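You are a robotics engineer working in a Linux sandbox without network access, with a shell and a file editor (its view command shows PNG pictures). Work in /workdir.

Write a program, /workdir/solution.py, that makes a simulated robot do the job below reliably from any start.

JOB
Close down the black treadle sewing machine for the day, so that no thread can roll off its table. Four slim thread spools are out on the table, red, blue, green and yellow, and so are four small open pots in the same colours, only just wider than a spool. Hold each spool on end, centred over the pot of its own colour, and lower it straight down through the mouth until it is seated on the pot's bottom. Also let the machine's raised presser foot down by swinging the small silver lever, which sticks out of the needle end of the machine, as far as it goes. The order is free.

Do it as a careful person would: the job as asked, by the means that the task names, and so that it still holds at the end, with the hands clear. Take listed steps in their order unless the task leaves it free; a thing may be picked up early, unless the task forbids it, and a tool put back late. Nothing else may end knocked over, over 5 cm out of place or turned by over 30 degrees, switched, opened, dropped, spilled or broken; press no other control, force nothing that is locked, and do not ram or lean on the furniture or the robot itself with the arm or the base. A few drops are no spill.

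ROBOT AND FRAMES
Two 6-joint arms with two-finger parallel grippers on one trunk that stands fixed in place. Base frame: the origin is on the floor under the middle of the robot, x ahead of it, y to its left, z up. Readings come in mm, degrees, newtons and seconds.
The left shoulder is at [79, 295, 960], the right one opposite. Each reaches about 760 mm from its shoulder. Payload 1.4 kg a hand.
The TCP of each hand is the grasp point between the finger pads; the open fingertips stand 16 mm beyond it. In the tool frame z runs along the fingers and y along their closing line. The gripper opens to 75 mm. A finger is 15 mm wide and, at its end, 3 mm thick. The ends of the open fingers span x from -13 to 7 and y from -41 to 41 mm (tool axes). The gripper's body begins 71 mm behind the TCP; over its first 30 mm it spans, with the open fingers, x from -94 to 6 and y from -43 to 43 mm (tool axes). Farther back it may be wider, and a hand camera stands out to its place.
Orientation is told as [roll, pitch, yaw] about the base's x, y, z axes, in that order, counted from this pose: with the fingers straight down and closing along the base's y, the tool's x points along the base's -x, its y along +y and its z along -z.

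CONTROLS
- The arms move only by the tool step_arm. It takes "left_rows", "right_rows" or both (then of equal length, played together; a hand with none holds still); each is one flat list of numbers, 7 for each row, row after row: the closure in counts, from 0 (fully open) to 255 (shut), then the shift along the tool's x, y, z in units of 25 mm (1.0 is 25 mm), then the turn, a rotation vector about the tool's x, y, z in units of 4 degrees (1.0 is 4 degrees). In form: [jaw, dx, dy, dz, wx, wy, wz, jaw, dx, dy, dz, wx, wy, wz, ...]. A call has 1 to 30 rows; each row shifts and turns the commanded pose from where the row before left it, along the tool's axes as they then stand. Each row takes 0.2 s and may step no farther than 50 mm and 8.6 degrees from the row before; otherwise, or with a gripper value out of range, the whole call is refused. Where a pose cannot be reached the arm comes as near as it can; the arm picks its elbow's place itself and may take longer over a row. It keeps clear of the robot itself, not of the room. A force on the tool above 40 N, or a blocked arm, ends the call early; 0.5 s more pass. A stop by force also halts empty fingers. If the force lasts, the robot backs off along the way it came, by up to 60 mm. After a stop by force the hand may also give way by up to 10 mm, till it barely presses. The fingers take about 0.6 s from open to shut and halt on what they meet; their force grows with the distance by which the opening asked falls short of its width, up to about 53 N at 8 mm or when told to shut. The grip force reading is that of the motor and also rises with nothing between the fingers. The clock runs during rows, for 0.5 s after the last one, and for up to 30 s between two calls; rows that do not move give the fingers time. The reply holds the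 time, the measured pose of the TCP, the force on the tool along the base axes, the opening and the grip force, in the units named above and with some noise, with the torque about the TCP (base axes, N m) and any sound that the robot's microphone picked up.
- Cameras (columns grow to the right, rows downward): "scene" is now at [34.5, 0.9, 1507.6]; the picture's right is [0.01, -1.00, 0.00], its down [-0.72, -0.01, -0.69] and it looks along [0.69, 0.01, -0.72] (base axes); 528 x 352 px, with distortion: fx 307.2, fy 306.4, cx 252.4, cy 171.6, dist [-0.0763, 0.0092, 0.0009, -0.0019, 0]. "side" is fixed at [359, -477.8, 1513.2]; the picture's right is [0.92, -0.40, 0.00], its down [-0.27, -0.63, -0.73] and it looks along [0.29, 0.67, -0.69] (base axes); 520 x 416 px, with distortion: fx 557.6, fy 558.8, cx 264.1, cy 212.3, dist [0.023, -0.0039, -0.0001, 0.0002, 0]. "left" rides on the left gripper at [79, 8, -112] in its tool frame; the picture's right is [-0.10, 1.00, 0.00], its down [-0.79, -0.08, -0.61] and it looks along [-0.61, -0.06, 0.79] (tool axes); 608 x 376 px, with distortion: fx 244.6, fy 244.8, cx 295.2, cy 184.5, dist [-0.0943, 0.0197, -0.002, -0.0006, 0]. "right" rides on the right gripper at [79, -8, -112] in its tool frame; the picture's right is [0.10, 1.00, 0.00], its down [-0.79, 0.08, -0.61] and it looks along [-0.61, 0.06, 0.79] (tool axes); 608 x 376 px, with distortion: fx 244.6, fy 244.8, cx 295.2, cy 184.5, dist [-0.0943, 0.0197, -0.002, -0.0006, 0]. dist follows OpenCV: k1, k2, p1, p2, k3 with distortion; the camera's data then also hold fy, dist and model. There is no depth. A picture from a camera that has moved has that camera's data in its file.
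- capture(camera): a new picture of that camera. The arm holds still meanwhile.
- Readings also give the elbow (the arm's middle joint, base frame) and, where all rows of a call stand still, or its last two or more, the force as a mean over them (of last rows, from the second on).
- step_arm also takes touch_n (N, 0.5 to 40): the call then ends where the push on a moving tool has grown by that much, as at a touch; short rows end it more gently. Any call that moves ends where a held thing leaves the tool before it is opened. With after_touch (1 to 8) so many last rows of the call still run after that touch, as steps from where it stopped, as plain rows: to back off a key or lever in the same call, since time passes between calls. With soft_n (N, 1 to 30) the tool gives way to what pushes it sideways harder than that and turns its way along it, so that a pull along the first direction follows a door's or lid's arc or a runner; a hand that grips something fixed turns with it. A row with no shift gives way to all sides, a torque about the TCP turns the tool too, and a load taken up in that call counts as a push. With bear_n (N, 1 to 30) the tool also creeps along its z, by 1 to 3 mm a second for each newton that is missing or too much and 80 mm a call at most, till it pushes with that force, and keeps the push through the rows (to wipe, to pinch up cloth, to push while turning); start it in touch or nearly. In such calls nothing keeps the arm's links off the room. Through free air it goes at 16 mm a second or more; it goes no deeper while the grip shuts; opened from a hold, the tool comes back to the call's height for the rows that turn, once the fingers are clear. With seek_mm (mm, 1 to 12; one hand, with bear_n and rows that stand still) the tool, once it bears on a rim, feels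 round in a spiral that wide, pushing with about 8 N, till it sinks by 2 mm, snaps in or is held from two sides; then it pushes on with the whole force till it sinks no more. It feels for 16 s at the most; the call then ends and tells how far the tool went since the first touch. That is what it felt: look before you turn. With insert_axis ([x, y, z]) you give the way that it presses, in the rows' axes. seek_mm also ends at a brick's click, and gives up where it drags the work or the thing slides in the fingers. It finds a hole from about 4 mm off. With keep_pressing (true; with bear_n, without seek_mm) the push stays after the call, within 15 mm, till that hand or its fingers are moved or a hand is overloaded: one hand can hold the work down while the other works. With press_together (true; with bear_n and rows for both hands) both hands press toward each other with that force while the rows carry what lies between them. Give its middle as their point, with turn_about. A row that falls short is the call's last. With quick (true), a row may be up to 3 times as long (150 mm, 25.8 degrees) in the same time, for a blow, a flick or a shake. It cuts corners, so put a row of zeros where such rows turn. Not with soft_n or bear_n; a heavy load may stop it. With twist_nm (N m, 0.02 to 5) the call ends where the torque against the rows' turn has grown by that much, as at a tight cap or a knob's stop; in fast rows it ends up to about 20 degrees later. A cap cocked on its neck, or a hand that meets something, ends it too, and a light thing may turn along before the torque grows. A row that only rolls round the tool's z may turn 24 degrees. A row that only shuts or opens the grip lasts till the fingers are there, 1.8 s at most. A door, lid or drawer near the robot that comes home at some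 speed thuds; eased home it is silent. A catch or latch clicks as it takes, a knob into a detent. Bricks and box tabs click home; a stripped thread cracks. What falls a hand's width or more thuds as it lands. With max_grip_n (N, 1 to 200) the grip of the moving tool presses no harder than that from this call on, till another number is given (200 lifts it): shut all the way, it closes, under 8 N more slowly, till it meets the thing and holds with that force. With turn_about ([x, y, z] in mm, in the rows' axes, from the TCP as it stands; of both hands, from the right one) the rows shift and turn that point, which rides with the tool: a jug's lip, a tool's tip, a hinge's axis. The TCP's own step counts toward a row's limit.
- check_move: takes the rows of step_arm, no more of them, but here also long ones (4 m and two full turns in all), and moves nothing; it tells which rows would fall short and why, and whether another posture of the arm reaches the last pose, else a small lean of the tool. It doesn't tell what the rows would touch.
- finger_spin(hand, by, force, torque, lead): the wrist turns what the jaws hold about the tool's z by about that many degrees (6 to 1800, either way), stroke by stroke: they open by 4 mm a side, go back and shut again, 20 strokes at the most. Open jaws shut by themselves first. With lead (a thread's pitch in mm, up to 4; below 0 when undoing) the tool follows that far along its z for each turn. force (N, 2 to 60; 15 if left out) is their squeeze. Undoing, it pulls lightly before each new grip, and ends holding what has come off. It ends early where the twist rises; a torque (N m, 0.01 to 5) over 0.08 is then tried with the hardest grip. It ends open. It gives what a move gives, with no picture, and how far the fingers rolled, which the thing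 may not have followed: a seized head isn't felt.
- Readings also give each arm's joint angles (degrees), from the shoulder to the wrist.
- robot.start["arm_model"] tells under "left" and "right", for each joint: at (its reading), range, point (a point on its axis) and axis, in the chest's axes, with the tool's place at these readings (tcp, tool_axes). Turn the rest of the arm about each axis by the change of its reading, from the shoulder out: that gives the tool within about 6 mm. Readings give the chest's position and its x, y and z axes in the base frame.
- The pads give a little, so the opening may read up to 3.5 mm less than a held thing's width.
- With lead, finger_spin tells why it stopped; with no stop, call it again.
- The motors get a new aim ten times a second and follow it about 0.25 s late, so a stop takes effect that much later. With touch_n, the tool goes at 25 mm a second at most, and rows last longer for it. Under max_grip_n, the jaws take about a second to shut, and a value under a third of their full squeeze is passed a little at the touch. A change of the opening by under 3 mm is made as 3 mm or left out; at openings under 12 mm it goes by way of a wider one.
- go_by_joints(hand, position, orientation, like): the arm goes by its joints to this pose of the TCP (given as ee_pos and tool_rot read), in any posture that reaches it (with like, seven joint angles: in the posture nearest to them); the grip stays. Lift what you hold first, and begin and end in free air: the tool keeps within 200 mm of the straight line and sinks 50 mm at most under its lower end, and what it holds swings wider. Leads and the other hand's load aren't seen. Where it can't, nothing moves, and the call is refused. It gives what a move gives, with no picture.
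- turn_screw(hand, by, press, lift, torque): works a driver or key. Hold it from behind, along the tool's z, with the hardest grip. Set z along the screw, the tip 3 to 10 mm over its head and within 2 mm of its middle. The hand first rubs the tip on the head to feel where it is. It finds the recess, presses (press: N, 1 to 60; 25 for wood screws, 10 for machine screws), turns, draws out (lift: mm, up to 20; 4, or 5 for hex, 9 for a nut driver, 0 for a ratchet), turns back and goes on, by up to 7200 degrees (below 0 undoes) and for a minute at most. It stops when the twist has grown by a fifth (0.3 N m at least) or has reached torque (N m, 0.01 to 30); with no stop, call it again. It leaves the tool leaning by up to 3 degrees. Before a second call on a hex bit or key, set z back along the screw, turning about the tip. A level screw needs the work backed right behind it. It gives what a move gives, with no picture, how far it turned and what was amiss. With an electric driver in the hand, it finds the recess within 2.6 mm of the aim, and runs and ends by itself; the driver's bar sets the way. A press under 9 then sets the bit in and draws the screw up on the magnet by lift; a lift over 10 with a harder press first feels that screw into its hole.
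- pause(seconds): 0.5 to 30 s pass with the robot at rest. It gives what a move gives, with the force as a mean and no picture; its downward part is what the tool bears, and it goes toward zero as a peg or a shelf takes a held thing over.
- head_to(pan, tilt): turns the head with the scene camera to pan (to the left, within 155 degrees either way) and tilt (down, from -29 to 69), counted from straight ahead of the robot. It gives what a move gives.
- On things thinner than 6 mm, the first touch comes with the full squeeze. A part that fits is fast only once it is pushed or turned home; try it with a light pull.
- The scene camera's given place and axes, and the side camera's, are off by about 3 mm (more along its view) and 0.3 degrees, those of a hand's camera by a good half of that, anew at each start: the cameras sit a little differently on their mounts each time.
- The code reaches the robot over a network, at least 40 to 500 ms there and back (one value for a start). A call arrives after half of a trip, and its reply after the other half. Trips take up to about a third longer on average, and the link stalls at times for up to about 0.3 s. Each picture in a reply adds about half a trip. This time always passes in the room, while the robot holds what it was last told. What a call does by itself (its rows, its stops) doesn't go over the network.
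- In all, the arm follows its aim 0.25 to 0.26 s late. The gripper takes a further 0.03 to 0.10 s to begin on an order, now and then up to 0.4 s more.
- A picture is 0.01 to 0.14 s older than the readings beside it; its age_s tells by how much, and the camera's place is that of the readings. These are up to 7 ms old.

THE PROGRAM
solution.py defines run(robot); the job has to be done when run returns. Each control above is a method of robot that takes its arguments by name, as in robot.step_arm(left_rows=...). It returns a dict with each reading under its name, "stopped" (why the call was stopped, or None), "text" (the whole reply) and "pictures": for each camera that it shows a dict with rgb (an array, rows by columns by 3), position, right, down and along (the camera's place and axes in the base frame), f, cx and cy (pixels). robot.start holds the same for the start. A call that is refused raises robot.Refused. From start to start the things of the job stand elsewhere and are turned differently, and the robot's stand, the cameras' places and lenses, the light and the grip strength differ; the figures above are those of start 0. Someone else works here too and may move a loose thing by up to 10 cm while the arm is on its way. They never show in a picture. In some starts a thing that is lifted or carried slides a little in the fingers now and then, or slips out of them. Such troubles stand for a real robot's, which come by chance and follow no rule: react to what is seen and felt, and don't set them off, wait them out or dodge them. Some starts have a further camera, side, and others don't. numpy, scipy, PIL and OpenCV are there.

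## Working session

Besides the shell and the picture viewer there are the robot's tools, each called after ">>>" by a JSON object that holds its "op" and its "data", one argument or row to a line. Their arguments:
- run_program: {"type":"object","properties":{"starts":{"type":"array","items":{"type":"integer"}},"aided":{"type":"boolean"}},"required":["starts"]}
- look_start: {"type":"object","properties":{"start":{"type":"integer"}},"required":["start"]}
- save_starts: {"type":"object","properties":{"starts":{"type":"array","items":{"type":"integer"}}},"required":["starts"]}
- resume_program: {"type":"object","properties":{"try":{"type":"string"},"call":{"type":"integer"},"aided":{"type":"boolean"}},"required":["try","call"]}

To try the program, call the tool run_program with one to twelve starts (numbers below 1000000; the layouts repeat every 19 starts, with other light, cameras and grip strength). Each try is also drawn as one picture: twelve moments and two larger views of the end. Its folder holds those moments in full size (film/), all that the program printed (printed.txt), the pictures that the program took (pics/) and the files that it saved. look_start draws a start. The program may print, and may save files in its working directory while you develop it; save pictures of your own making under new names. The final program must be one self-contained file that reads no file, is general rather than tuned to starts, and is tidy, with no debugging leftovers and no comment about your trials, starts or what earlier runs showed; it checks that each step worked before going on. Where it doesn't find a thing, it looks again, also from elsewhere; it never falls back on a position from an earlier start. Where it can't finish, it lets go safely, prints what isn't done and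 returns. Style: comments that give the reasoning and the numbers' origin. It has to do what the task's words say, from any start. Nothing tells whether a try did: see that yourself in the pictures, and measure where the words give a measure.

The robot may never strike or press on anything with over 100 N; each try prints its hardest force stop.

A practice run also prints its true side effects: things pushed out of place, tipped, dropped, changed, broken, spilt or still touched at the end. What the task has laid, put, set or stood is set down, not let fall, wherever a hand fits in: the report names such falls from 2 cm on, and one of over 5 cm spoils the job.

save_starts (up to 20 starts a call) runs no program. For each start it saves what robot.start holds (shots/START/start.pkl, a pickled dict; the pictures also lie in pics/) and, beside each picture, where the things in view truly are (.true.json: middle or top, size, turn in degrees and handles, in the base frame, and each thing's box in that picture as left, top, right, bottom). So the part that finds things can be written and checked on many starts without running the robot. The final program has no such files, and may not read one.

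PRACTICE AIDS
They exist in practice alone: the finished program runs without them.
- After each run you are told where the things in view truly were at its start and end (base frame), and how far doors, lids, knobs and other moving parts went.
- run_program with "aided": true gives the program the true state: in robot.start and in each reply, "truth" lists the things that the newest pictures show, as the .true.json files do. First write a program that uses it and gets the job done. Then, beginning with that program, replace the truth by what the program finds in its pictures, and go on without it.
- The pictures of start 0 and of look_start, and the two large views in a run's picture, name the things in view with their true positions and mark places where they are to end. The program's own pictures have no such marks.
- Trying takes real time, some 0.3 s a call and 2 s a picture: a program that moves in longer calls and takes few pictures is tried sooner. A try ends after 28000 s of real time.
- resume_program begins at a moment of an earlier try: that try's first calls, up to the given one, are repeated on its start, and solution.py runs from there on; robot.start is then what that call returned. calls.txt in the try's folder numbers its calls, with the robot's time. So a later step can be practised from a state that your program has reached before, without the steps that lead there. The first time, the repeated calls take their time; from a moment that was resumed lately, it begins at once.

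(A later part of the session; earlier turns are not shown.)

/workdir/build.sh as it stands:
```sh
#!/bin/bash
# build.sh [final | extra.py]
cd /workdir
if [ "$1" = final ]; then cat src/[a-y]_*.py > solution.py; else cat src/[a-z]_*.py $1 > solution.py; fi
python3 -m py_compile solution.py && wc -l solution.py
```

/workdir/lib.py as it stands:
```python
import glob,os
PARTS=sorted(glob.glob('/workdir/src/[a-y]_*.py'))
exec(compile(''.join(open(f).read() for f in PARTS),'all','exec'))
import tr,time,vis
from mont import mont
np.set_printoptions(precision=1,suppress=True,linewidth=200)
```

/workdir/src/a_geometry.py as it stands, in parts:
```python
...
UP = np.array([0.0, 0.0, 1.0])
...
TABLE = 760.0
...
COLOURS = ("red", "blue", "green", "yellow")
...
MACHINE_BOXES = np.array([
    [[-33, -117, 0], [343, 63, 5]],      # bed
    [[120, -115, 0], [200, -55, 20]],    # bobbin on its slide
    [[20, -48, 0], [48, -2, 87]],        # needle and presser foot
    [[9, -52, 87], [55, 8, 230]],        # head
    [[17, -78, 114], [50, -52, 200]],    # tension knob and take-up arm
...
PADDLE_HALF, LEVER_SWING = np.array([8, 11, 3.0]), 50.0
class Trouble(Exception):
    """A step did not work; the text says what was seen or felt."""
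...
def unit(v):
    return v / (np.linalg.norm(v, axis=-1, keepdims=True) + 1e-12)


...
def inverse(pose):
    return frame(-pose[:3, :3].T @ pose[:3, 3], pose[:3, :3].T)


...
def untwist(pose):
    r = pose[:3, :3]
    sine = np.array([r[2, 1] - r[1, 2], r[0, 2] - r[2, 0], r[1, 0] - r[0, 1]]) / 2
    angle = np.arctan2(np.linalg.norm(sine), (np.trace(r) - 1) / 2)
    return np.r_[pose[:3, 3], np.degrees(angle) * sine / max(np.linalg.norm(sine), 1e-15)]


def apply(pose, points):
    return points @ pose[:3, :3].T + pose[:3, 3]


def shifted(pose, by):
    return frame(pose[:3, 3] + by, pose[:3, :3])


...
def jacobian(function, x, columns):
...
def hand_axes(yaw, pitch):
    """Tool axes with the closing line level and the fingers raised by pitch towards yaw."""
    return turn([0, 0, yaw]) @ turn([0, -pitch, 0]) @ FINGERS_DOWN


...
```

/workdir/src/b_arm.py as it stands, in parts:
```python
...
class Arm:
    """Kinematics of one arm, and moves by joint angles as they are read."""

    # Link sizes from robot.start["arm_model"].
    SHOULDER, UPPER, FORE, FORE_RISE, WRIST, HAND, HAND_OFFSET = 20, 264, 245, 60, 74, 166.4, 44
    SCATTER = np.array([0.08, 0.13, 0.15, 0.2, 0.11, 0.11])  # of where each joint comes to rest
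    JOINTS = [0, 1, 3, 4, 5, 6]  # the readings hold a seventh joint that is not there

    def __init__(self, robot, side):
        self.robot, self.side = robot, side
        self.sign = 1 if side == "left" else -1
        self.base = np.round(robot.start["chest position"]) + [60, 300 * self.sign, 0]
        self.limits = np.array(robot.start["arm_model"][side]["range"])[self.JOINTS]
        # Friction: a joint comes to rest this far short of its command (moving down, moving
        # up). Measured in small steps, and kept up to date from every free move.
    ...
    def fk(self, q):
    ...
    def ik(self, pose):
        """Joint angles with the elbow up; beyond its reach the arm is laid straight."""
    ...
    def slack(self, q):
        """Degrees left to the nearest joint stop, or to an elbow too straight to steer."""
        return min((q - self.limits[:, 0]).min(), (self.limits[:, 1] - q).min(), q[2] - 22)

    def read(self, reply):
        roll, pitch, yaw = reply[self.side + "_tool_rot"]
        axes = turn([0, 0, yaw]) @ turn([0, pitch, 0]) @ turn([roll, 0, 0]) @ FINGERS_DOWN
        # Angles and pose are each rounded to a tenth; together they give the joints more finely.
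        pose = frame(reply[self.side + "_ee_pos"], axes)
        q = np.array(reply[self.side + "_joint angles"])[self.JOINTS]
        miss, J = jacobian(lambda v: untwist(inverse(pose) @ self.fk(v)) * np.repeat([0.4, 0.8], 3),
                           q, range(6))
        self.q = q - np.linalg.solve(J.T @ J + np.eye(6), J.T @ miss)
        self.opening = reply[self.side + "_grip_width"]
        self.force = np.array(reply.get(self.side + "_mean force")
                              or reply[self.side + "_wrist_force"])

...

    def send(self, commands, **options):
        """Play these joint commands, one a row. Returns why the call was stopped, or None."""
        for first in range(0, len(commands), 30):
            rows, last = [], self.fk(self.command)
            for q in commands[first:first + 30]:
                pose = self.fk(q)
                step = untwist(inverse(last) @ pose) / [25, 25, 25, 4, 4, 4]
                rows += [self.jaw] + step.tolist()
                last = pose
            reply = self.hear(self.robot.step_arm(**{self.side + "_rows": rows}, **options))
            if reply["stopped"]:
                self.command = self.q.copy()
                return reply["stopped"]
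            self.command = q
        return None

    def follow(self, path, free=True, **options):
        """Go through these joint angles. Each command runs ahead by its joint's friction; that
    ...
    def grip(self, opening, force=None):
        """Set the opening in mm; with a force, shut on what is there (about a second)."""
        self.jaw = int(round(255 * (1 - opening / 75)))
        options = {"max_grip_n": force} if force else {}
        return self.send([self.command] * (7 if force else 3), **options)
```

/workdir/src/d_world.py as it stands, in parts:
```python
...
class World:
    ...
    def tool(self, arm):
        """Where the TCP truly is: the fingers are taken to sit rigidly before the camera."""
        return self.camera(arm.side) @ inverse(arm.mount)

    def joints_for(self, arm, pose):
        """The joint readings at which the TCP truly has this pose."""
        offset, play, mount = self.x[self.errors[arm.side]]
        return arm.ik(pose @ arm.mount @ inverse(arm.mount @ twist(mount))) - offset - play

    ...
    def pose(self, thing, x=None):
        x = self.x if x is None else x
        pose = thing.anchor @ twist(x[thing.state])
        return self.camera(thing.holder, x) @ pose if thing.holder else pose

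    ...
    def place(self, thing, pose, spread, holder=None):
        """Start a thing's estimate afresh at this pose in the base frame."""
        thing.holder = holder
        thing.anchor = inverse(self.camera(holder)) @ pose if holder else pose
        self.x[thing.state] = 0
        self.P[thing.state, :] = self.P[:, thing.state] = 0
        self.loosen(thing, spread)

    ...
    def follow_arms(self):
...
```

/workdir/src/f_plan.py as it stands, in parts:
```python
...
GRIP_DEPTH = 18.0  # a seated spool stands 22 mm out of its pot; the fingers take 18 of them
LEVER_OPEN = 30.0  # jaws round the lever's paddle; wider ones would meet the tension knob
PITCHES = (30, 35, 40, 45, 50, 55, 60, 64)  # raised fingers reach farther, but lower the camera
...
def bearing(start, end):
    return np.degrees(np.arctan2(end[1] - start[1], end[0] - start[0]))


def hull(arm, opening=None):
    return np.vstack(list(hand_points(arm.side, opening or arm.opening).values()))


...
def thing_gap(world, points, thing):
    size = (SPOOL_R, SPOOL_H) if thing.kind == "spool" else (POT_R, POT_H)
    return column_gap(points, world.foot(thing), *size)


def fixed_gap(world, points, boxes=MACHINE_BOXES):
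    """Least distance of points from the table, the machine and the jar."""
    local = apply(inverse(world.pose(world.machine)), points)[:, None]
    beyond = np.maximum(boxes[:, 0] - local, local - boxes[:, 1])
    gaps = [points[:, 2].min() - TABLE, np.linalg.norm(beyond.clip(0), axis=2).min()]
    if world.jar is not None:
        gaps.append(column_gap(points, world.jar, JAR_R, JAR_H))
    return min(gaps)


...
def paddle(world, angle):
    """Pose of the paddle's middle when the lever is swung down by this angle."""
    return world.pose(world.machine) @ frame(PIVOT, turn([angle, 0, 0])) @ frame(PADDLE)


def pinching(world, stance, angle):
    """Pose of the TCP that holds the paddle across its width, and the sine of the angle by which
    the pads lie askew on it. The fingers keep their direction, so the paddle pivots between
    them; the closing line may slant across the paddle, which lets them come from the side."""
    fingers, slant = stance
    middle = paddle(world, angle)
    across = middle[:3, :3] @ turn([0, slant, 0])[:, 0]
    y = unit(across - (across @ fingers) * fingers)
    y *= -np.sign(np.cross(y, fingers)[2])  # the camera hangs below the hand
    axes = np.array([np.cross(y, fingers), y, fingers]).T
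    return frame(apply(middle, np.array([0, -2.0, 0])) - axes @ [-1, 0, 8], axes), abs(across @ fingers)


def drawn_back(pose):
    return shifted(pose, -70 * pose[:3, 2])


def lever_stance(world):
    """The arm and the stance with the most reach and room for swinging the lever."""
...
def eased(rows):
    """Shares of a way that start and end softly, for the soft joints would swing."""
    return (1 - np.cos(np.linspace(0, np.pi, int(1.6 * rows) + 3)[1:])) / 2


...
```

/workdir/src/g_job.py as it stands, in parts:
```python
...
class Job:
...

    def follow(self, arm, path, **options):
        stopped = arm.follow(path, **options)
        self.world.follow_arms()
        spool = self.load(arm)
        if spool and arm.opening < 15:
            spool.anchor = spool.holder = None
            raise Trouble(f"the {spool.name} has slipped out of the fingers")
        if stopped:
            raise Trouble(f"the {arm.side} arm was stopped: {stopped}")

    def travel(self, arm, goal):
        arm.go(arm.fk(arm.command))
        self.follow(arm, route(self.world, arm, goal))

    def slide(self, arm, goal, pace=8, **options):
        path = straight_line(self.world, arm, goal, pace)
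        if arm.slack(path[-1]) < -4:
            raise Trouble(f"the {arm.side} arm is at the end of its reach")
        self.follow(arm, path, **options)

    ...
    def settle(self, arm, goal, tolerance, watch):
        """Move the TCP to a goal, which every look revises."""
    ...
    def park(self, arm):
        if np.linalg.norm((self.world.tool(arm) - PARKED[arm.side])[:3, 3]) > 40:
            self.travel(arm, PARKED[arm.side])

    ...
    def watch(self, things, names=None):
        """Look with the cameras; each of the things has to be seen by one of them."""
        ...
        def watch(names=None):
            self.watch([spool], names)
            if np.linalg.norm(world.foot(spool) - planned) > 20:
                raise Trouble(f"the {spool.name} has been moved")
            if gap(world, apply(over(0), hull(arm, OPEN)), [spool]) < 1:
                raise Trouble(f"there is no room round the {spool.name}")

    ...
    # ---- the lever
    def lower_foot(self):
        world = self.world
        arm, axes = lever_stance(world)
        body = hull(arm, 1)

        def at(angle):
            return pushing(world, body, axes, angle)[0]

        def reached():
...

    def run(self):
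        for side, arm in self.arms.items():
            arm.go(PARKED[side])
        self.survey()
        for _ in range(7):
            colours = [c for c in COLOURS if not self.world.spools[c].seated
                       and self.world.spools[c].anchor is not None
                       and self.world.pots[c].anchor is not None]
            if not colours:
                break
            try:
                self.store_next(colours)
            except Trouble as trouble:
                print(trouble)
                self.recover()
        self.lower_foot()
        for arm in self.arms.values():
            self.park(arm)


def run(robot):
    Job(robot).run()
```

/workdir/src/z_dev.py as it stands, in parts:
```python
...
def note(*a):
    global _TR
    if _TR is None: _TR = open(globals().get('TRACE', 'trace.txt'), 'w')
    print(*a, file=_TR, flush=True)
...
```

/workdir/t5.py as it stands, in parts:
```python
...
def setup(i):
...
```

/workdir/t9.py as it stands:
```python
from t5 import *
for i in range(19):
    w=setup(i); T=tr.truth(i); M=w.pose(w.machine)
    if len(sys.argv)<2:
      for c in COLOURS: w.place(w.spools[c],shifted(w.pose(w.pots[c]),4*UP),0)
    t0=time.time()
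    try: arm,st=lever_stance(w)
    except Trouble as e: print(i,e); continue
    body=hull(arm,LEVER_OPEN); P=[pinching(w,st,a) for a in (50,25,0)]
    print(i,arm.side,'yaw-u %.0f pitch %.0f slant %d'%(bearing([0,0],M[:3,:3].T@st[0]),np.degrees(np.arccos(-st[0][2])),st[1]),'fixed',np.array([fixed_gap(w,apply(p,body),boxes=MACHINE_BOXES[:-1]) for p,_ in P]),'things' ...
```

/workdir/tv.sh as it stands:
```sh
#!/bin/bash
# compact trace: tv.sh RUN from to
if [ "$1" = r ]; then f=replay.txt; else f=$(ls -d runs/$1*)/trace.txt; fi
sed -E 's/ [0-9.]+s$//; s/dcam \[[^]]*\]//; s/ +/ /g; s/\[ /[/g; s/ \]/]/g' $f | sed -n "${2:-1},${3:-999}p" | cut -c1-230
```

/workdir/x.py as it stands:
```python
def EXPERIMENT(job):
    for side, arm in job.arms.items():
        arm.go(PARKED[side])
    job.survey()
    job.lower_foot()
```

```bash
cd /workdir; python3 - <<'EOF'
p='src/f_plan.py'; s=open(p).read()
s=s.replace('''    gaps = [points[:, 2].min() - TABLE, np.linalg.norm(beyond.clip(0), axis=2).min()]
''','''    gaps = [points[:, 2].min() - TABLE,
            (np.linalg.norm(beyond.clip(0), axis=2) + beyond.max(axis=2).clip(None, 0)).min()]
''')
s=s.replace("np.array([0, -2.0, 0])) - axes @ [-1, 0, 8], axes)","np.array([-1, -3.0, 0])) - axes @ [-1, 0, 10], axes)")
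s=s.replace("LEVER_OPEN = 30.0","LEVER_OPEN = 29.0")
open(p,'w').write(s)
EOF
python3 t9.py | sed -n '1p;5p;11p;13p'; python3 t9.py 1| sed -n '1p;5p;11p;13p'; cat > t11.py <<'EOF'
from t5 import *
w=setup(10)
for c in COLOURS: w.place(w.spools[c],shifted(w.pose(w.pots[c]),4*UP),0)
world=w; spot=paddle(w,50)[:3,3]; M=w.pose(w.machine)
for arm in w.arms.values():
  out=[]; wide=hull(arm,LEVER_OPEN)
  for aside,pitch,slant in itertools.product(range(-42,43,7),range(40,91,5),range(-48,49,8)):
    st=hand_axes(bearing(arm.base,spot)+aside,pitch)[:,2],slant
    poses,askew=zip(*(pinching(w,st,50*t) for t in (1,.5,0)))
    if max(askew)>.4: continue
    ends=(poses[0],poses[2],drawn_back(poses[0]),drawn_back(poses[2]))
    sl=min(arm.slack(arm.ik(p)) for p in ends)
    if sl<0: continue
    pts=np.vstack([apply(p,wide) for p in ends])
    out.append((round(fixed_gap(w,pts,MACHINE_BOXES[:-1]),1),round(min(thing_gap(w,pts,t) for t in w.things)),round(min(thing_gap(w,apply(poses[0],wide),t) for t in w.things)),round(sl),round(bearing([0,0],M[:3,:3].T@st[0])),pitch,slant,np.degrees(askew).round()))
  out.sort(key=lambda o:-min(o[0],o[1]/2))
  for o in out[:10]: print(arm.side,*o)
EOF
python3 t11.py
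```

```text
0 left yaw-u 27 pitch 55 slant -48 fixed [4.5 8.4 5.1] things 79.0 askew [0.1 1.  3.5] slack [60.4 63.6 53.2] 1.8s
4 left yaw-u 26 pitch 55 slant -48 fixed [4.5 8.4 5.1] things 44.0 askew [0.7 0.4 3.8] slack [34.  39.  40.7] 1.7s
10 left yaw-u 41 pitch 70 slant -48 fixed [ 3.6 10.2  6.8] things 14.0 askew [ 2.2  3.  12.7] slack [ 5.8 16.6 14.2] 2.2s
12 left yaw-u 55 pitch 65 slant -32 fixed [2.4 9.  4.5] things 21.0 askew [ 0.1  4.2 12.5] slack [15. 24. 22.] 2.1s
0 left yaw-u 27 pitch 55 slant -48 fixed [4.5 8.4 5.1] things 31.0 askew [0.1 1.  3.5] slack [60.4 63.6 53.2] 1.8s
4 left yaw-u 40 pitch 55 slant -40 fixed [3.8 8.3 5.2] things 19.0 askew [1.  0.1 6.4] slack [33.6 38.7 40. ] 1.7s
10 right yaw-u 76 pitch 65 slant -16 fixed [3.  7.5 3.5] things 6.0 askew [3.2 0.2 5. ] slack [14. 19. 12.] 2.1s
12 right yaw-u 76 pitch 65 slant -8 fixed [3.4 6.5 4. ] things 20.0 askew [4.5 6.  8.7] slack [15.  21.1 15.6] 2.0s
left 3.7 15 26 6 41 70 -40 [ 6. 10. 19.]
left 3.6 14 25 6 41 70 -48 [ 2.  3. 13.]
left 3.1 7 26 5 48 65 -24 [14. 16. 22.]
left 2.8 8 26 5 48 65 -32 [ 6.  9. 17.]
left 2.5 8 26 5 48 65 -40 [ 2.  2. 11.]
left 2.3 9 26 5 48 65 -48 [10.  5.  5.]
left 1.5 9 27 17 41 75 -48 [ 0.  7. 17.]
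left 2.9 3 9 19 69 65 -40 [20. 13.  1.]
left 4.1 2 9 18 69 65 -16 [ 3.  6. 11.]
left 4.6 2 9 18 69 65 -8 [11. 13. 15.]
right 0.9 3 10 25 83 65 -24 [17. 12.  4.]
right 0.4 0 8 27 83 65 -16 [9. 6. 1.]
right 2.5 0 14 34 83 70 -24 [16. 11.  2.]
right 0.7 -1 20 39 83 75 -24 [15.  9.  0.]
right 2.6 -2 7 8 76 65 -24 [11.  6.  1.]
right 3.0 -2 8 12 76 65 -16 [3. 0. 5.]
right 3.4 -3 9 1 69 70 -16 [ 4.  7. 13.]
right 3.4 -3 8 15 76 65 -8 [5. 6. 9.]
right -0.5 -3 7 28 83 65 -8 [2. 0. 3.]
right -1.8 10 10 14 83 60 -16 [10.  7.  2.]
```

```bash
cd /workdir; python3 - <<'EOF'
p='src/b_arm.py'; s=open(p).read()
s=s.replace('''    JOINTS = [0, 1, 3, 4, 5, 6]''','''    STIFFNESS = np.array([80, 80, 80, 10, 10, 10.0])  # N m a radian, from torque against lag
    JOINTS = [0, 1, 3, 4, 5, 6]''')
s=s.replace('''    def read(self, reply):
''','''    def straining(self, q, force):
        """The command under which the TCP, if held at q, pushes with this force."""
        metres = np.degrees(jacobian(lambda v: self.fk(v)[:3, 3] / 1000, q, range(6))[1])
        return q + np.degrees(force @ metres / self.STIFFNESS)

    def read(self, reply):
''')
open(p,'w').write(s)
p='src/g_job.py'; s=open(p).read()
old=s[s.index('    def lower_foot(self):'):s.index('    def run(self):')]
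new='''    def swing_lever(self, arm, stance):
        """Swing the held paddle up in strokes, pulling harder wherever it stalls, till it has
        come to the place of its stop and a harder pull takes it no farther."""
        world = self.world

        def reached():
            return min(np.arange(-15, LEVER_SWING + 15, 0.5), key=lambda a: np.linalg.norm(
                (pinching(world, stance, a)[0] - world.tool(arm))[:3, 3]))

        pull, stalls, angle = 2, 0, reached()
        for _ in range(16):
            path = []
            for t in eased(4):
                between = angle - t * np.clip(angle + 2, 0, 14)
                along = unit(paddle(world, between - 1) - paddle(world, between))
                along = unit((paddle(world, between - 1) - paddle(world, between))[:3, 3])
                path.append(arm.straining(world.joints_for(arm, pinching(world, stance, between)[0]),
                                          t * pull * along))
            self.follow(arm, path, free=False)
            before, angle = angle, reached()
            note('   pull', pull, 'angle', angle, 'off', (world.tool(arm) - pinching(world, stance, angle)[0])[:3, 3], 'lag', arm.command - arm.q, [t['now'] for t in self.robot.truth if 'lever' in t['name']])
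            if arm.opening < 7:
                raise Trouble("the lever has slipped out of the fingers")
            stalls = stalls + 1 if before - angle < 4 else 0
            if stalls >= 2 and angle < 6:
                return
            pull += 4 * (stalls > 0)
            if pull > 32:
                break
        raise Trouble(f"the lever sticks {angle:.0f} degrees before its stop")

    def lower_foot(self):
        world = self.world
        arm, stance = lever_stance(world)

        def before(distance):
            pose = pinching(world, stance, LEVER_SWING)[0]
            return shifted(pose, -distance * pose[:3, 2])

        self.park(arm.partner)
        self.eyes = [arm.side]
        arm.grip(LEVER_OPEN)
        self.travel(arm, before(70))
        self.watch([world.machine])
        self.settle(arm, lambda: before(22), 3.5, lambda: self.watch([]))
        self.settle(arm, lambda: before(0), 2.5, lambda: self.watch([]))
        arm.grip(0, 45)
        if not 9 < arm.opening < 22:  # the paddle is 15 to 17 mm across, by the slant
            raise Trouble(f"the fingers shut to {arm.opening:.0f} mm on the lever")
        self.watch([])
        self.swing_lever(arm, stance)
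        self.follow(arm, [arm.q], free=False)
        self.watch([])
        arm.grip(LEVER_OPEN - 4)
        self.slide(arm, drawn_back(world.tool(arm)), free=False)
        self.watch([], [arm.side, "scene"])

'''
s=s.replace(old,new).replace("                along = unit(paddle(world, between - 1) - paddle(world, between))\n","")
open(p,'w').write(s)
EOF
./build.sh
```

```text
1572 solution.py
```

```bash
cd /workdir; ./build.sh x.py
```

```text
1577 solution.py
```

>>> {"op": "run_program", "data": {
  "starts": [0,12],
  "aided": true
}}

```text
start 0: the program ran to its end; ended at 50 s after 24 calls; force stops 0; side effects: treadle machine lifter is still touched; picture: runs/012_start0/film.png
truly, at the start (base frame, mm): thread spool middle [457.0, 155.0, 788.0], turned -41.0 degrees; bead pot middle [434.0, 107.0, 779.0], turned -101.0 degrees; thread spool middle [509.0, 122.0, 788.0], turned -67.0 degrees; bead pot middle [484.0, 57.0, 779.0], turned 20.0 degrees; thread spool middle [601.0, 78.0, 788.0], turned 122.0 degrees; bead pot middle [569.0, 5.0, 779.0], turned -110.0 degrees; thread spool middle [655.0, -121.0, 788.0], turned -65.0 degrees; bead pot middle [731.0, -64.0, 779.0], turned -143.0 degrees; treadle machine foot lever middle [687.0, 194.0, 847.0], turned to 50.0 degrees (shut 0.0, open 50.0); red sash middle [254.0, 347.0, 727.0], its own corners [[176.0, 344.0, 605.0], [292.0, 226.0, 761.0], [386.0, 294.0, 762.0], [258.0, 421.0, 627.0]], 54% lying open; tied bundle middle [436.0, 461.0, 798.0], turned -45.0 degrees; treadle machine needle bar middle [718.0, 173.0, 881.0], slid to 0.0 (shut 0.0, open 28.0); rag ball middle [709.0, 328.0, 799.0], turned -45.0 degrees
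truly, at the end (base frame, mm): thread spool middle [457.0, 155.0, 788.0], turned -41.0 degrees; bead pot middle [434.0, 107.0, 779.0], turned -101.0 degrees; thread spool middle [509.0, 122.0, 788.0], turned -67.0 degrees; bead pot middle [484.0, 57.0, 779.0], turned 20.0 degrees; thread spool middle [601.0, 78.0, 788.0], turned 122.0 degrees; bead pot middle [569.0, 5.0, 779.0], turned -110.0 degrees; thread spool middle [655.0, -121.0, 788.0], turned -65.0 degrees; bead pot middle [731.0, -64.0, 779.0], turned -143.0 degrees; treadle machine foot lever middle [681.0, 189.0, 885.0], turned to -0.0 degrees (shut 0.0, open 50.0); treadle machine needle bar middle [718.0, 173.0, 881.0], slid to 0.0 (shut 0.0, open 28.0); treadle machine presser foot middle [728.0, 184.0, 798.0], slid to 0.0 (shut 0.0, open 12.0); rag ball middle [709.0, 328.0, 799.0], turned -45.0 degrees; bobbin middle [767.0, 39.0, 771.0], turned -45.0 degrees; wooden box lid middle [898.0, 205.0, 865.0], turned -45.0 degrees; wooden box middle [898.0, 205.0, 810.0], turned -45.0 degrees; treadle machine stitch dial middle [868.0, -16.0, 839.0], turned to 0.0 degrees (shut 0.0, open 140.0)
truly, parts that move: treadle machine foot lever turns from 0 (shut) to 50 (open) degrees: 50 at the start, -0 to 50 on the way, -0 at the end; treadle machine needle bar slides from 0 (shut) to 28 (open) mm: 0 at the start, 0 to 0 on the way, 0 at the end; treadle machine presser foot slides from 0 (shut) to 12 (open) mm: 11.5 at the start, 0 to 11.5 on the way, 0 at the end; treadle machine stitch dial turns from 0 (shut) to 140 (open) degrees: 0 at the start, 0 to 0 on the way, 0 at the end
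EXC Refused('row 1 steps farther than a row can; nothing moved')

start 12: the program ran to its end; ended at 61 s after 26 calls; force stops 0; side effects: treadle machine lifter is still touched; picture: runs/012_start12/film.png
truly, at the start (base frame, mm): thread spool middle [592.0, 94.0, 788.0], turned -15.0 degrees; bead pot middle [513.0, 110.0, 779.0], turned -142.0 degrees; thread spool middle [585.0, 18.0, 788.0], turned -13.0 degrees; bead pot middle [476.0, 15.0, 779.0], turned 2.0 degrees; thread spool middle [587.0, -124.0, 788.0], turned 40.0 degrees; bead pot middle [510.0, -87.0, 779.0], turned -99.0 degrees; thread spool middle [550.0, -223.0, 788.0], turned -145.0 degrees; bead pot middle [494.0, -205.0, 779.0], turned -67.0 degrees; treadle machine foot lever middle [723.0, -48.0, 847.0], turned to 50.0 degrees (shut 0.0, open 50.0); thread cop middle [509.0, -368.0, 921.0], turned -90.0 degrees; thread cop middle [510.0, -363.0, 876.0], turned -90.0 degrees; thread cop middle [554.0, -346.0, 921.0], turned -90.0 degrees; thread cop middle [511.0, -359.0, 831.0], turned -90.0 degrees; thread cop middle [558.0, -348.0, 876.0], turned -90.0 degrees; tall plastic jar middle [538.0, -370.0, 887.0], turned -90.0 degrees; thread cop middle [551.0, -396.0, 921.0], turned -90.0 degrees
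truly, at the end (base frame, mm): thread spool middle [592.0, 94.0, 788.0], turned -15.0 degrees; bead pot middle [513.0, 110.0, 779.0], turned -142.0 degrees; thread spool middle [585.0, 18.0, 788.0], turned -13.0 degrees; bead pot middle [476.0, 15.0, 779.0], turned 2.0 degrees; thread spool middle [587.0, -124.0, 788.0], turned 40.0 degrees; bead pot middle [510.0, -87.0, 779.0], turned -99.0 degrees; thread spool middle [550.0, -223.0, 788.0], turned -145.0 degrees; bead pot middle [494.0, -205.0, 779.0], turned -67.0 degrees; treadle machine foot lever middle [714.0, -48.0, 871.0], turned to 17.7 degrees (shut 0.0, open 50.0); treadle machine needle bar middle [730.0, -85.0, 881.0], slid to 0.0 (shut 0.0, open 28.0); treadle machine presser foot middle [745.0, -85.0, 794.0], slid to 4.1 (shut 0.0, open 12.0); rag ball middle [833.0, 30.0, 799.0], turned -90.0 degrees; bobbin middle [670.0, -215.0, 771.0], turned -90.0 degrees; wooden box lid middle [880.0, -190.0, 865.0], turned -90.0 degrees; wooden box middle [880.0, -190.0, 810.0], turned -90.0 degrees; treadle machine stitch dial middle [702.0, -325.0, 839.0], turned to 0.0 degrees (shut 0.0, open 140.0)
truly, parts that move: treadle machine foot lever turns from 0 (shut) to 50 (open) degrees: 50 at the start, 17.7 to 50 on the way, 17.7 at the end; treadle machine needle bar slides from 0 (shut) to 28 (open) mm: 0 at the start, 0 to 0 on the way, 0 at the end; treadle machine presser foot slides from 0 (shut) to 12 (open) mm: 11.5 at the start, 4.1 to 11.5 on the way, 4.1 at the end; treadle machine stitch dial turns from 0 (shut) to 140 (open) degrees: 0 at the start, 0 to 0 on the way, 0 at the end
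EXC Refused('row 1 steps farther than a row can; nothing moved')
```

```bash
cd /workdir; ./tv.sh 012_start0 6; ./tv.sh 012_start12 6
```

```text
6 LOOK scene rs21/23 bs20/22 gs21/21 ys21/21 rp31/34 bp33/33 gp31/31 yp28/29 M80/80
 est rs[462. 159.5 760.] bs[514.3 126.7 760.] gs[606.6 83.8 760.] ys[662.6 -113.9 760.] rp[439.4 111.5 760.] bp[489.5 61.1 760.] gp[575.3 10.5 760.] yp[737.2 -58.1 760.] M [722.2 223.7 760.] jar [784. -156. 760.]
== lower_foot
7 step L 3 t10 [250.5, 480.7, 1049.3] F [0.43, 0.14, -0.43] w 28.9 0.0 
8 go_b L 0 t11 [250.5, 480.7, 1049.4] F [-0.3, -0.2, -0.9] w 28.9 0.1 
9 step L 30 t18 [605.5, 249.0, 894.9] F [-1.6, 0.9, 0.3] w 28.9 0.0 
10 step L 8 t20 [616.8, 209.3, 880.8] F [1.1, 0.7, 0.0] w 28.9 0.1 
11 LOOK left yp49/56 M44/46 
12 step L 15 t24 [648.0, 188.7, 850.0] F [0.3, -0.8, -0.9] w 28.9 0.1 
13 LOOK left yp54/63 M59/60 
14 step L 10 t28 [664.4, 184.5, 838.8] F [-0.7, -0.4, -2.2] w 28.9 0.0 
15 LOOK left yp60/69 M59/60 
16 step L 7 {'max_grip_n': 45} t30 [665.4, 182.6, 839.7] F [-0.05, 0.68, -0.04] w 15.8 40.7 
17 LOOK left yp56/65 M56/58 
18 step L 12 t34 [660.0, 176.0, 853.9] F [1.3, 1.6, -1.6] w 16.0 42.0 
 pull 2 angle 35.5 off [0.6 -1.1 0.1] lag [0.4 -1.1 -0.7 -0.4 -0.1 1.4] [36.7]
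19 step L 12 t37 [657.0, 173.1, 869.6] F [-0.1, 2.5, -2.6] w 15.8 40.8 
 pull 2 angle 22.0 off [0.3 -1.1 0.1] lag [0.3 -1.2 -0.7 -1. 0.6 1.3] [22.9]
20 step L 12 t40 [656.9, 172.7, 886.0] F [3.1, -0.1, -2.0] w 15.6 39.7 
 pull 2 angle 8.5 off [0.2 -1.3 0.2] lag [0.1 -1.2 -0.6 -1.7 0.9 0.9] [9.2]
21 step L 12 t43 [658.3, 174.5, 896.6] F [-4.4, 1.7, -3.6] w 15.4 38.0 heard: click
 pull 2 angle -0.5 off [0. -0.8 0.2] lag [-0.1 -1.2 -0.8 -1.8 1. 0.6] [-0.0]
22 step L 12 t46 [658.3, 175.0, 896.8] F [5.2, -0.3, -2.0] w 15.4 38.3 
 pull 2 angle -1.0 off [-0.1 -0.4 -0.2] lag [-0. -1.2 -0.9 -1.7 1. 0.5] [-0.0]
23 step L 12 t50 [659.7, 176.9, 898.0] F [0.2, 1.3, -4.3] w 15.4 38.6 
 pull 6 angle -2.0 off [1. 1.3 -0.2] lag [-0.3 -2.8 -2. -6.1 1.1 1.2] [-0.0]
24 step_arm REFUSED row 1 steps farther than a row can; nothing moved
Traceback (most recent call last):
 File "solution.py", line 1559, in run
 try: (globals().get('EXPERIMENT') or Job.run)(Job(Spy(robot)))
 ~~~~~~~~~~~~~~~~~~~~~~~~~~~~~~~~~~~~~~~~^^^^^^^^^^^^^^^^^
 File "solution.py", line 1577, in EXPERIMENT
 job.lower_foot()
 ~~~~~~~~~~~~~~^^
 File "solution.py", line 1551, in g
 try: return f(self, *a, **k)
 ~^^^^^^^^^^^^^^^
 File "solution.py", line 1455, in lower_foot
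 self.follow(arm, [arm.q], free=False)
 ~~~~~~~~~~~^^^^^^^^^^^^^^^^^^^^^^^^^^
 File "solution.py", line 1182, in follow
 stopped = arm.follow(path, **options)
 File "solution.py", line 1567, in _dfollow
 r = _follow(self, path, **k)
 File "solution.py", line 270, in follow
 stopped = self.send(commands + [path[-1] + rest], **options)
 File "solution.py", line 249, in send
 reply = self.hear(self.robot.step_arm(**{self.side + "_rows": rows}, **options))
 ~~~~~~~~~~~~~~~~~~~^^^^^^^^^^^^^^^^^^^^^^^^^^^^^^^^^^^^^^^^^^
 File "solution.py", line 1505, in call
 try: r = getattr(self.robot, name)(**kw)
 ~~~~~~~~~~~~~~~~~~~~~~~~~^^^^^^
Refused: row 1 steps farther than a row can; nothing moved

WALL 157 cpu 5 {'go_by_joints': (3, 11), 'head_to': (1, 3), 'capture': (7, 14), 'step_arm': (12, 123)}
6 LOOK scene rs18/19 bs17/19 gs19/19 ys16/16 rp29/29 bp25/29 gp29/29 yp24/25 M73/73
 est rs[594.4 95.8 760.] bs[586.5 20.3 760.] gs[588.5 -119.9 760.] ys[550.5 -217. 760.] rp[516. 111.3 760.] bp[477.2 17.2 760.] gp[511.3 -84. 760.] yp[495.2 -200.3 760.] M [761.1 -51.7 760.] jar [532. -362. 760.]
== lower_foot
7 step R 3 t11 [300.0, -329.9, 1000.7] F [0.1, -0.04, 0.6] w 29.2 0.0 
8 go_b R 0 t12 [300.0, -329.9, 1000.7] F [-1.2, -0.1, -0.6] w 29.2 0.0 
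9 step R 30 t19 [277.0, -345.9, 1033.5] F [-2.3, -1.9, -5.4] w 29.2 0.0 
10 step R 30 t26 [536.8, -5.3, 943.0] F [-3.6, -4.0, 0.1] w 29.2 0.1 
11 step R 18 t30 [634.8, -27.0, 868.8] F [4.7, 3.3, 0.7] w 29.2 0.1 
12 LOOK right bs25/26 gs?5/5 M30/30 
13 step R 15 t35 [675.1, -38.3, 850.5] F [5.0, 2.8, 0.1] w 29.2 0.1 
14 LOOK right M28/31 
15 step R 6 t37 [674.3, -38.2, 847.2] F [0.5, -0.3, -0.1] w 29.2 0.0 
16 LOOK right M33/34 
17 step R 10 t41 [692.5, -43.9, 836.7] F [-3.3, -1.9, 0.4] w 29.2 0.0 
18 LOOK right M29/36 
19 step R 7 {'max_grip_n': 45} t44 [692.5, -44.3, 836.8] F [-1.2, -0.76, -0.07] w 17.2 40.2 
20 LOOK right M35/36 
21 step R 12 t48 [687.0, -42.2, 844.6] F [-6.4, -4.3, -2.9] w 17.2 39.5 
 pull 2 angle 41.5 off [-1.5 1.4 -1.1] lag [0.2 -1.8 -0.4 -0.1 1.4 0.2] [43.3]
22 step R 12 t51 [683.2, -42.5, 851.7] F [-2.5, -4.4, -3.5] w 17.2 39.7 
 pull 2 angle 35.5 off [-2.2 1.2 -0.6] lag [0.3 -1.8 -0.5 -0.9 1.8 0.] [37.1]
23 step R 12 t54 [681.1, -42.5, 857.2] F [6.7, 2.5, -3.5] w 17.2 40.7 
 pull 2 angle 30.5 off [-2.4 1.2 -0.8] lag [0.2 -1.9 -0.6 -1.2 1.8 0.1] [32.6]
24 step R 12 t57 [679.8, -42.6, 861.2] F [-6.6, -3.8, -3.9] w 17.2 40.8 
 pull 2 angle 27.0 off [-2.6 1.1 -0.8] lag [0.1 -1.7 -1.5 -0.8 2. 0.2] [29.3]
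25 step R 12 t60 [678.3, -43.1, 876.4] F [-4.4, -3.8, -5.2] w 17.2 41.1 
 pull 6 angle 15.0 off [-2.5 0.6 0.2] lag [-0.2 -2.9 -1.6 -6.3 2.5 1.5] [17.7]
26 step_arm REFUSED row 1 steps farther than a row can; nothing moved
Traceback (most recent call last):
 File "solution.py", line 1559, in run
 try: (globals().get('EXPERIMENT') or Job.run)(Job(Spy(robot)))
 ~~~~~~~~~~~~~~~~~~~~~~~~~~~~~~~~~~~~~~~~^^^^^^^^^^^^^^^^^
 File "solution.py", line 1577, in EXPERIMENT
 job.lower_foot()
 ~~~~~~~~~~~~~~^^
 File "solution.py", line 1551, in g
 try: return f(self, *a, **k)
 ~^^^^^^^^^^^^^^^
 File "solution.py", line 1454, in lower_foot
 self.swing_lever(arm, stance)
 ~~~~~~~~~~~~~~~~^^^^^^^^^^^^^
 File "solution.py", line 1422, in swing_lever
 self.follow(arm, path, free=False)
 ~~~~~~~~~~~^^^^^^^^^^^^^^^^^^^^^^^
 File "solution.py", line 1182, in follow
 stopped = arm.follow(path, **options)
 File "solution.py", line 1567, in _dfollow
 r = _follow(self, path, **k)
 File "solution.py", line 270, in follow
 stopped = self.send(commands + [path[-1] + rest], **options)
 File "solution.py", line 249, in send
 reply = self.hear(self.robot.step_arm(**{self.side + "_rows": rows}, **options))
 ~~~~~~~~~~~~~~~~~~~^^^^^^^^^^^^^^^^^^^^^^^^^^^^^^^^^^^^^^^^^^
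 File "solution.py", line 1505, in call
 try: r = getattr(self.robot, name)(**kw)
 ~~~~~~~~~~~~~~~~~~~~~~~~~^^^^^^
Refused: row 1 steps farther than a row can; nothing moved

WALL 167 cpu 5 {'go_by_joints': (3, 9), 'head_to': (1, 3), 'capture': (8, 16), 'step_arm': (13, 132)}
```

```bash
cd /workdir
python3 - <<'EOF'
p='src/b_arm.py'; s=open(p).read()
old=s[s.index('    def send(self, commands, **options):'):s.index('            rows, last = [], self.fk(self.command)')]
new='''    def send(self, aims, **options):
        """Play these joint commands, one a row. Returns why the call was stopped, or None."""
        commands = []
        for start, end in zip([self.command, *aims], aims):  # a row may step 50 mm, 8.6 degrees
            step = untwist(inverse(self.fk(start)) @ self.fk(end))
            parts = 1 + int(max(np.linalg.norm(step[:3]) / 42, np.linalg.norm(step[3:]) / 7))
            commands += list(np.linspace(start, end, parts + 1)[1:])
        for first in range(0, len(commands), 30):
'''
s=s.replace(old,new); open(p,'w').write(s)
p='src/g_job.py'; s=open(p).read()
old=s[s.index('        pull, stalls, angle = 2'):s.index('    def lower_foot(self):')]
new='''        def ease_to(command):
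            self.check(arm, arm.send(list(arm.command + eased(3)[:, None] * (command - arm.command))))

        pull, stalls, self.lever = 5, 0, reached()
        while pull < 36 and not (stalls >= 2 and self.lever < 6):
            aim = self.lever - np.clip(self.lever + 2, 0, 16)
            along = unit((paddle(world, aim - 1) - paddle(world, aim))[:3, 3])
            ease_to(arm.straining(world.joints_for(arm, pinching(world, stance, aim)[0]), pull * along))
            if arm.opening < 7:
                raise Trouble("the lever has slipped out of the fingers")
            gain, self.lever = self.lever - reached(), reached()
            note('   pull', pull, 'angle', self.lever, 'off', (world.tool(arm) - pinching(world, stance, self.lever)[0])[:3, 3], 'lag', arm.command - arm.q, [t['now'] for t in self.robot.truth if 'lever' in t['name']])
            stalls = stalls + 1 if gain < 3 else 0
            pull += 3.5 * (gain < 9)
        ease_to(arm.q + arm.lead.mean(axis=0))
        if self.lever >= 6:
            raise Trouble(f"the lever sticks {self.lever:.0f} degrees before its stop")

'''
s=s.replace(old,new)
s=s.replace('''        self.follow(arm, [arm.q], free=False)
        self.watch([])
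''','')
s=s.replace('''        arm.grip(0, 45)''','''        arm.grip(0, 35)''').replace('''lever")
        self.watch([])
        self.swing''','''lever")
        self.swing''')
s=s.replace('''    def follow(self, arm, path, **options):
        stopped = arm.follow(path, **options)
        self.world.follow_arms()
''','''    def follow(self, arm, path, **options):
        self.check(arm, arm.follow(path, **options))

    def check(self, arm, stopped):
        self.world.follow_arms()
''')
open(p,'w').write(s)
EOF
./build.sh
```

```text
1573 solution.py
```

>>> {"op": "run_program", "data": {
  "starts": [0,4,10],
  "aided": true
}}

```text
start 0: the program ran to its end; ended at 797 s after 525 calls; force stops 0; side effects: spare spool is still touched; picture: runs/013_start0/film.png
truly, at the start (base frame, mm): thread spool middle [457.0, 155.0, 788.0], turned -41.0 degrees; bead pot middle [434.0, 107.0, 779.0], turned -101.0 degrees; thread spool middle [509.0, 122.0, 788.0], turned -67.0 degrees; bead pot middle [484.0, 57.0, 779.0], turned 20.0 degrees; thread spool middle [601.0, 78.0, 788.0], turned 122.0 degrees; bead pot middle [569.0, 5.0, 779.0], turned -110.0 degrees; thread spool middle [655.0, -121.0, 788.0], turned -65.0 degrees; bead pot middle [731.0, -64.0, 779.0], turned -143.0 degrees; treadle machine foot lever middle [687.0, 194.0, 847.0], turned to 50.0 degrees (shut 0.0, open 50.0); red sash middle [254.0, 347.0, 727.0], its own corners [[176.0, 344.0, 605.0], [292.0, 226.0, 761.0], [386.0, 294.0, 762.0], [258.0, 421.0, 627.0]], 54% lying open; tied bundle middle [436.0, 461.0, 798.0], turned -45.0 degrees; treadle machine needle bar middle [718.0, 173.0, 881.0], slid to 0.0 (shut 0.0, open 28.0); rag ball middle [709.0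, 328.0, 799.0], turned -45.0 degrees
truly, at the end (base frame, mm): thread spool middle [441.0, 118.0, 792.0], turned -41.0 degrees; bead pot middle [441.0, 117.0, 779.0], turned -105.0 degrees; thread spool middle [484.0, 55.0, 792.0], turned -77.0 degrees; bead pot middle [484.0, 56.0, 779.0], turned 19.0 degrees; thread spool middle [571.0, 3.0, 792.0], turned 114.0 degrees; bead pot middle [570.0, 4.0, 779.0], turned -114.0 degrees; thread spool middle [735.0, -65.0, 836.0], turned -64.0 degrees; bead pot middle [749.0, -59.0, 779.0], turned -143.0 degrees; treadle machine foot lever middle [687.0, 194.0, 847.0], turned to 50.0 degrees (shut 0.0, open 50.0); thread cop middle [782.0, -135.0, 876.0], turned -45.0 degrees; thread cop middle [786.0, -135.0, 831.0], turned -45.0 degrees; thread cop middle [778.0, -135.0, 921.0], turned -45.0 degrees; tall plastic jar middle [783.0, -164.0, 887.0], turned -45.0 degrees; thread cop middle [757.0, -175.0, 831.0], turned -45.0 degrees; thread cop middle [759.0, -179.0, 876.0], turned -45.0 degrees; thread cop middle [791.0, -136.0, 786.0], turned -45.0 degrees
truly, parts that move: treadle machine foot lever turns from 0 (shut) to 50 (open) degrees: 50 at the start, 50 to 50 on the way, 50 at the end; treadle machine needle bar slides from 0 (shut) to 28 (open) mm: 0 at the start, 0 to 0 on the way, 0 at the end; treadle machine presser foot slides from 0 (shut) to 12 (open) mm: 11.5 at the start, 11.5 to 11.5 on the way, 11.5 at the end; treadle machine stitch dial turns from 0 (shut) to 140 (open) degrees: 0 at the start, 0 to 0 on the way, 0 at the end
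the right arm is at the end of its reach
EXC Trouble('holding')

start 4: the program ran to its end; ended at 879 s after 501 calls; force stops 0; side effects: treadle machine lifter is still touched; picture: runs/013_start4/film.png
truly, at the start (base frame, mm): thread spool middle [539.0, 93.0, 788.0], turned 163.0 degrees; bead pot middle [479.0, 65.0, 779.0], turned -138.0 degrees; thread spool middle [629.0, -3.0, 788.0], turned 48.0 degrees; bead pot middle [547.0, -46.0, 779.0], turned 37.0 degrees; thread spool middle [677.0, -56.0, 788.0], turned -70.0 degrees; bead pot middle [630.0, -99.0, 779.0], turned -53.0 degrees; thread spool middle [709.0, -88.0, 788.0], turned 144.0 degrees; bead pot middle [682.0, -179.0, 779.0], turned 156.0 degrees; treadle machine foot lever middle [722.0, 88.0, 847.0], turned to 50.0 degrees (shut 0.0, open 50.0); tied bundle middle [471.0, 355.0, 798.0], turned -45.0 degrees; red sash middle [289.0, 241.0, 727.0], its own corners [[211.0, 238.0, 605.0], [327.0, 120.0, 761.0], [421.0, 188.0, 762.0], [294.0, 315.0, 627.0]], 54% lying open; pattern box middle [653.0, 413.0, 812.0], turned -45.0 degrees
truly, at the end (base frame, mm): thread spool middle [477.0, 67.0, 792.0], turned 156.0 degrees; bead pot middle [477.0, 66.0, 779.0], turned -141.0 degrees; thread spool middle [548.0, -44.0, 792.0], turned 47.0 degrees; bead pot middle [548.0, -44.0, 779.0], turned 39.0 degrees; thread spool middle [633.0, -100.0, 792.0], turned -85.0 degrees; bead pot middle [633.0, -100.0, 779.0], turned -56.0 degrees; thread spool middle [685.0, -176.0, 792.0], turned 128.0 degrees; bead pot middle [685.0, -177.0, 779.0], turned 156.0 degrees; treadle machine foot lever middle [717.0, 83.0, 884.0], turned to 1.4 degrees (shut 0.0,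 open 50.0); treadle machine needle bar middle [753.0, 67.0, 881.0], slid to 0.0 (shut 0.0, open 28.0); treadle machine presser foot middle [764.0, 78.0, 798.0], slid to 0.3 (shut 0.0, open 12.0); rag ball middle [744.0, 222.0, 799.0], turned -45.0 degrees; bobbin middle [803.0, -67.0, 771.0], turned -45.0 degrees; wooden box lid middle [933.0, 99.0, 865.0], turned -45.0 degrees; wooden box middle [933.0, 99.0, 810.0], turned -45.0 degrees; treadle machine stitch dial middle [903.0, -122.0, 839.0], turned to 0.0 degrees (shut 0.0, open 140.0)
truly, parts that move: treadle machine foot lever turns from 0 (shut) to 50 (open) degrees: 50 at the start, -0 to 50 on the way, 1.4 at the end; treadle machine needle bar slides from 0 (shut) to 28 (open) mm: 0 at the start, 0 to 0 on the way, 0 at the end; treadle machine presser foot slides from 0 (shut) to 12 (open) mm: 11.5 at the start, 0 to 11.5 on the way, 0.3 at the end; treadle machine stitch dial turns from 0 (shut) to 140 (open) degrees: 0 at the start, 0 to 0 on the way, 0 at the end
EXC Trouble('the left arm was stopped: stopped in row 6 (left hand): the arm was blocked (hand on something outside); the commanded pose is now the measured one')

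start 10: the program ran to its end; ended at 802 s after 543 calls; force stops 0; side effects: treadle machine lifter is still touched; picture: runs/013_start10/film.png
truly, at the start (base frame, mm): thread spool middle [499.0, 105.0, 788.0], turned 46.0 degrees; bead pot middle [507.0, 50.0, 779.0], turned 121.0 degrees; thread spool middle [581.0, 2.0, 788.0], turned 135.0 degrees; bead pot middle [505.0, -15.0, 779.0], turned -58.0 degrees; thread spool middle [574.0, -121.0, 788.0], turned -44.0 degrees; bead pot middle [489.0, -83.0, 779.0], turned -10.0 degrees; thread spool middle [564.0, -199.0, 788.0], turned 49.0 degrees; bead pot middle [476.0, -211.0, 779.0], turned 18.0 degrees; treadle machine foot lever middle [723.0, -48.0, 847.0], turned to 50.0 degrees (shut 0.0, open 50.0); thread cop middle [509.0, -368.0, 921.0], turned -90.0 degrees; thread cop middle [510.0, -363.0, 876.0], turned -90.0 degrees; thread cop middle [554.0, -346.0, 921.0], turned -90.0 degrees; thread cop middle [511.0, -359.0, 831.0], turned -90.0 degrees; tall plastic jar middle [538.0, -370.0, 887.0], turned -90.0 degrees; thread cop middle [558.0, -348.0, 876.0], turned -90.0 degrees; thread cop middle [551.0, -396.0, 921.0], turned -90.0 degrees
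truly, at the end (base frame, mm): thread spool middle [512.0, 48.0, 792.0], turned 80.0 degrees; bead pot middle [512.0, 48.0, 779.0], turned 115.0 degrees; thread spool middle [507.0, -17.0, 792.0], turned 128.0 degrees; bead pot middle [506.0, -17.0, 779.0], turned -55.0 degrees; thread spool middle [488.0, -85.0, 792.0], turned -39.0 degrees; bead pot middle [488.0, -85.0, 779.0], turned -10.0 degrees; thread spool middle [478.0, -210.0, 792.0], turned 49.0 degrees; bead pot middle [477.0, -211.0, 779.0], turned 17.0 degrees; treadle machine foot lever middle [715.0, -48.0, 865.0], turned to 25.4 degrees (shut 0.0, open 50.0); treadle machine needle bar middle [730.0, -85.0, 881.0], slid to 0.0 (shut 0.0, open 28.0); treadle machine presser foot middle [745.0, -85.0, 792.0], slid to 5.8 (shut 0.0, open 12.0); rag ball middle [833.0, 30.0, 799.0], turned -90.0 degrees; bobbin middle [670.0, -215.0, 771.0], turned -90.0 degrees; thread cop middle [509.0, -368.0, 921.0], turned -90.0 degrees; thread cop middle [510.0, -363.0, 876.0], turned -90.0 degrees; wooden box lid middle [880.0, -190.0, 865.0], turned -90.0 degrees
truly, parts that move: treadle machine foot lever turns from 0 (shut) to 50 (open) degrees: 50 at the start, 25.4 to 50 on the way, 25.4 at the end; treadle machine needle bar slides from 0 (shut) to 28 (open) mm: 0 at the start, 0 to 0 on the way, 0 at the end; treadle machine presser foot slides from 0 (shut) to 12 (open) mm: 11.5 at the start, 5.8 to 11.5 on the way, 5.8 at the end; treadle machine stitch dial turns from 0 (shut) to 140 (open) degrees: 0 at the start, 0 to 0 on the way, 0 at the end
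EXC Trouble('the left arm was stopped: stopped in row 6 (left hand): the arm was blocked (hand on something outside); the commanded pose is now the measured one')
```

```bash
cd /workdir; for d in runs/013*; do echo $d; grep -E "==|TROUBLE|WALL|Error" $d/trace.txt; done
```

```text
runs/013_start0
== survey
== take left green spool -21.6 35
== put left green spool green pot 35
== enter left green spool green pot
== take right red spool 48.7 35
== put right red spool red pot 35
== enter right red spool red pot
TROUBLE in enter the red spool does not go into its pot
TROUBLE in put the red spool does not go into its pot
== put right red spool red pot 35
== enter right red spool red pot
TROUBLE in enter the red spool does not go into its pot
TROUBLE in put the red spool does not go into its pot
== put right red spool red pot 35
== enter right red spool red pot
== take left blue spool -21.6 30
== put left blue spool blue pot 30
== enter left blue spool blue pot
== take right yellow spool 16.8 60
== put right yellow spool yellow pot 60
== enter right yellow spool yellow pot
TROUBLE in enter the yellow pot has been moved
TROUBLE in put the yellow pot has been moved
== recover
TROUBLE in recover holding
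WALL 2466 cpu 64 {'go_by_joints': (20, 59), 'head_to': (1, 2), 'capture': (259, 466), 'step_arm': (245, 1880)}
runs/013_start10
== survey
== take right yellow spool 11.0 30
== put right yellow spool yellow pot 30
== enter right yellow spool yellow pot
TROUBLE in enter the yellow spool does not go into its pot
TROUBLE in put the yellow spool does not go into its pot
== put right yellow spool yellow pot 30
== enter right yellow spool yellow pot
== take right green spool 19.1 30
== put right green spool green pot 30
== enter right green spool green pot
== take left blue spool -30.1 35
== put left blue spool blue pot 35
== enter left blue spool blue pot
== take left red spool -60.3 30
== put left red spool red pot 30
== enter left red spool red pot
TROUBLE in enter the red spool does not go into its pot
TROUBLE in put the red spool does not go into its pot
== put left red spool red pot 30
== enter left red spool red pot
TROUBLE in enter the red spool does not go into its pot
TROUBLE in put the red spool does not go into its pot
== put left red spool red pot 30
== enter left red spool red pot
== lower_foot
TROUBLE in lower_foot the left arm was stopped: stopped in row 6 (left hand): the arm was blocked (hand on something outside); the commanded pose is now the measured one
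WALL 2522 cpu 75 {'go_by_joints': (23, 77), 'head_to': (1, 2), 'capture': (267, 466), 'step_arm': (252, 1908)}
runs/013_start4
== survey
== take left red spool -23.3 30
== put left red spool red pot 30
== enter left red spool red pot
== take right blue spool 27.3 45
== put right blue spool blue pot 45
== enter right blue spool blue pot
== take right green spool 33.2 50
== put right green spool green pot 50
== enter right green spool green pot
TROUBLE in enter the green spool does not go into its pot
TROUBLE in put the green spool does not go into its pot
== put right green spool green pot 50
== enter right green spool green pot
== take right yellow spool 23.7 50
== put right yellow spool yellow pot 50
== enter right yellow spool yellow pot
TROUBLE in enter the yellow spool does not go into its pot
TROUBLE in put the yellow spool does not go into its pot
== put right yellow spool yellow pot 50
== enter right yellow spool yellow pot
TROUBLE in enter the yellow spool does not go into its pot
TROUBLE in put the yellow spool does not go into its pot
== put right yellow spool yellow pot 50
== enter right yellow spool yellow pot
== lower_foot
TROUBLE in lower_foot the left arm was stopped: stopped in row 6 (left hand): the arm was blocked (hand on something outside); the commanded pose is now the measured one
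WALL 2646 cpu 61 {'go_by_joints': (25, 86), 'head_to': (1, 2), 'capture': (230, 531), 'step_arm': (245, 1971)}
```

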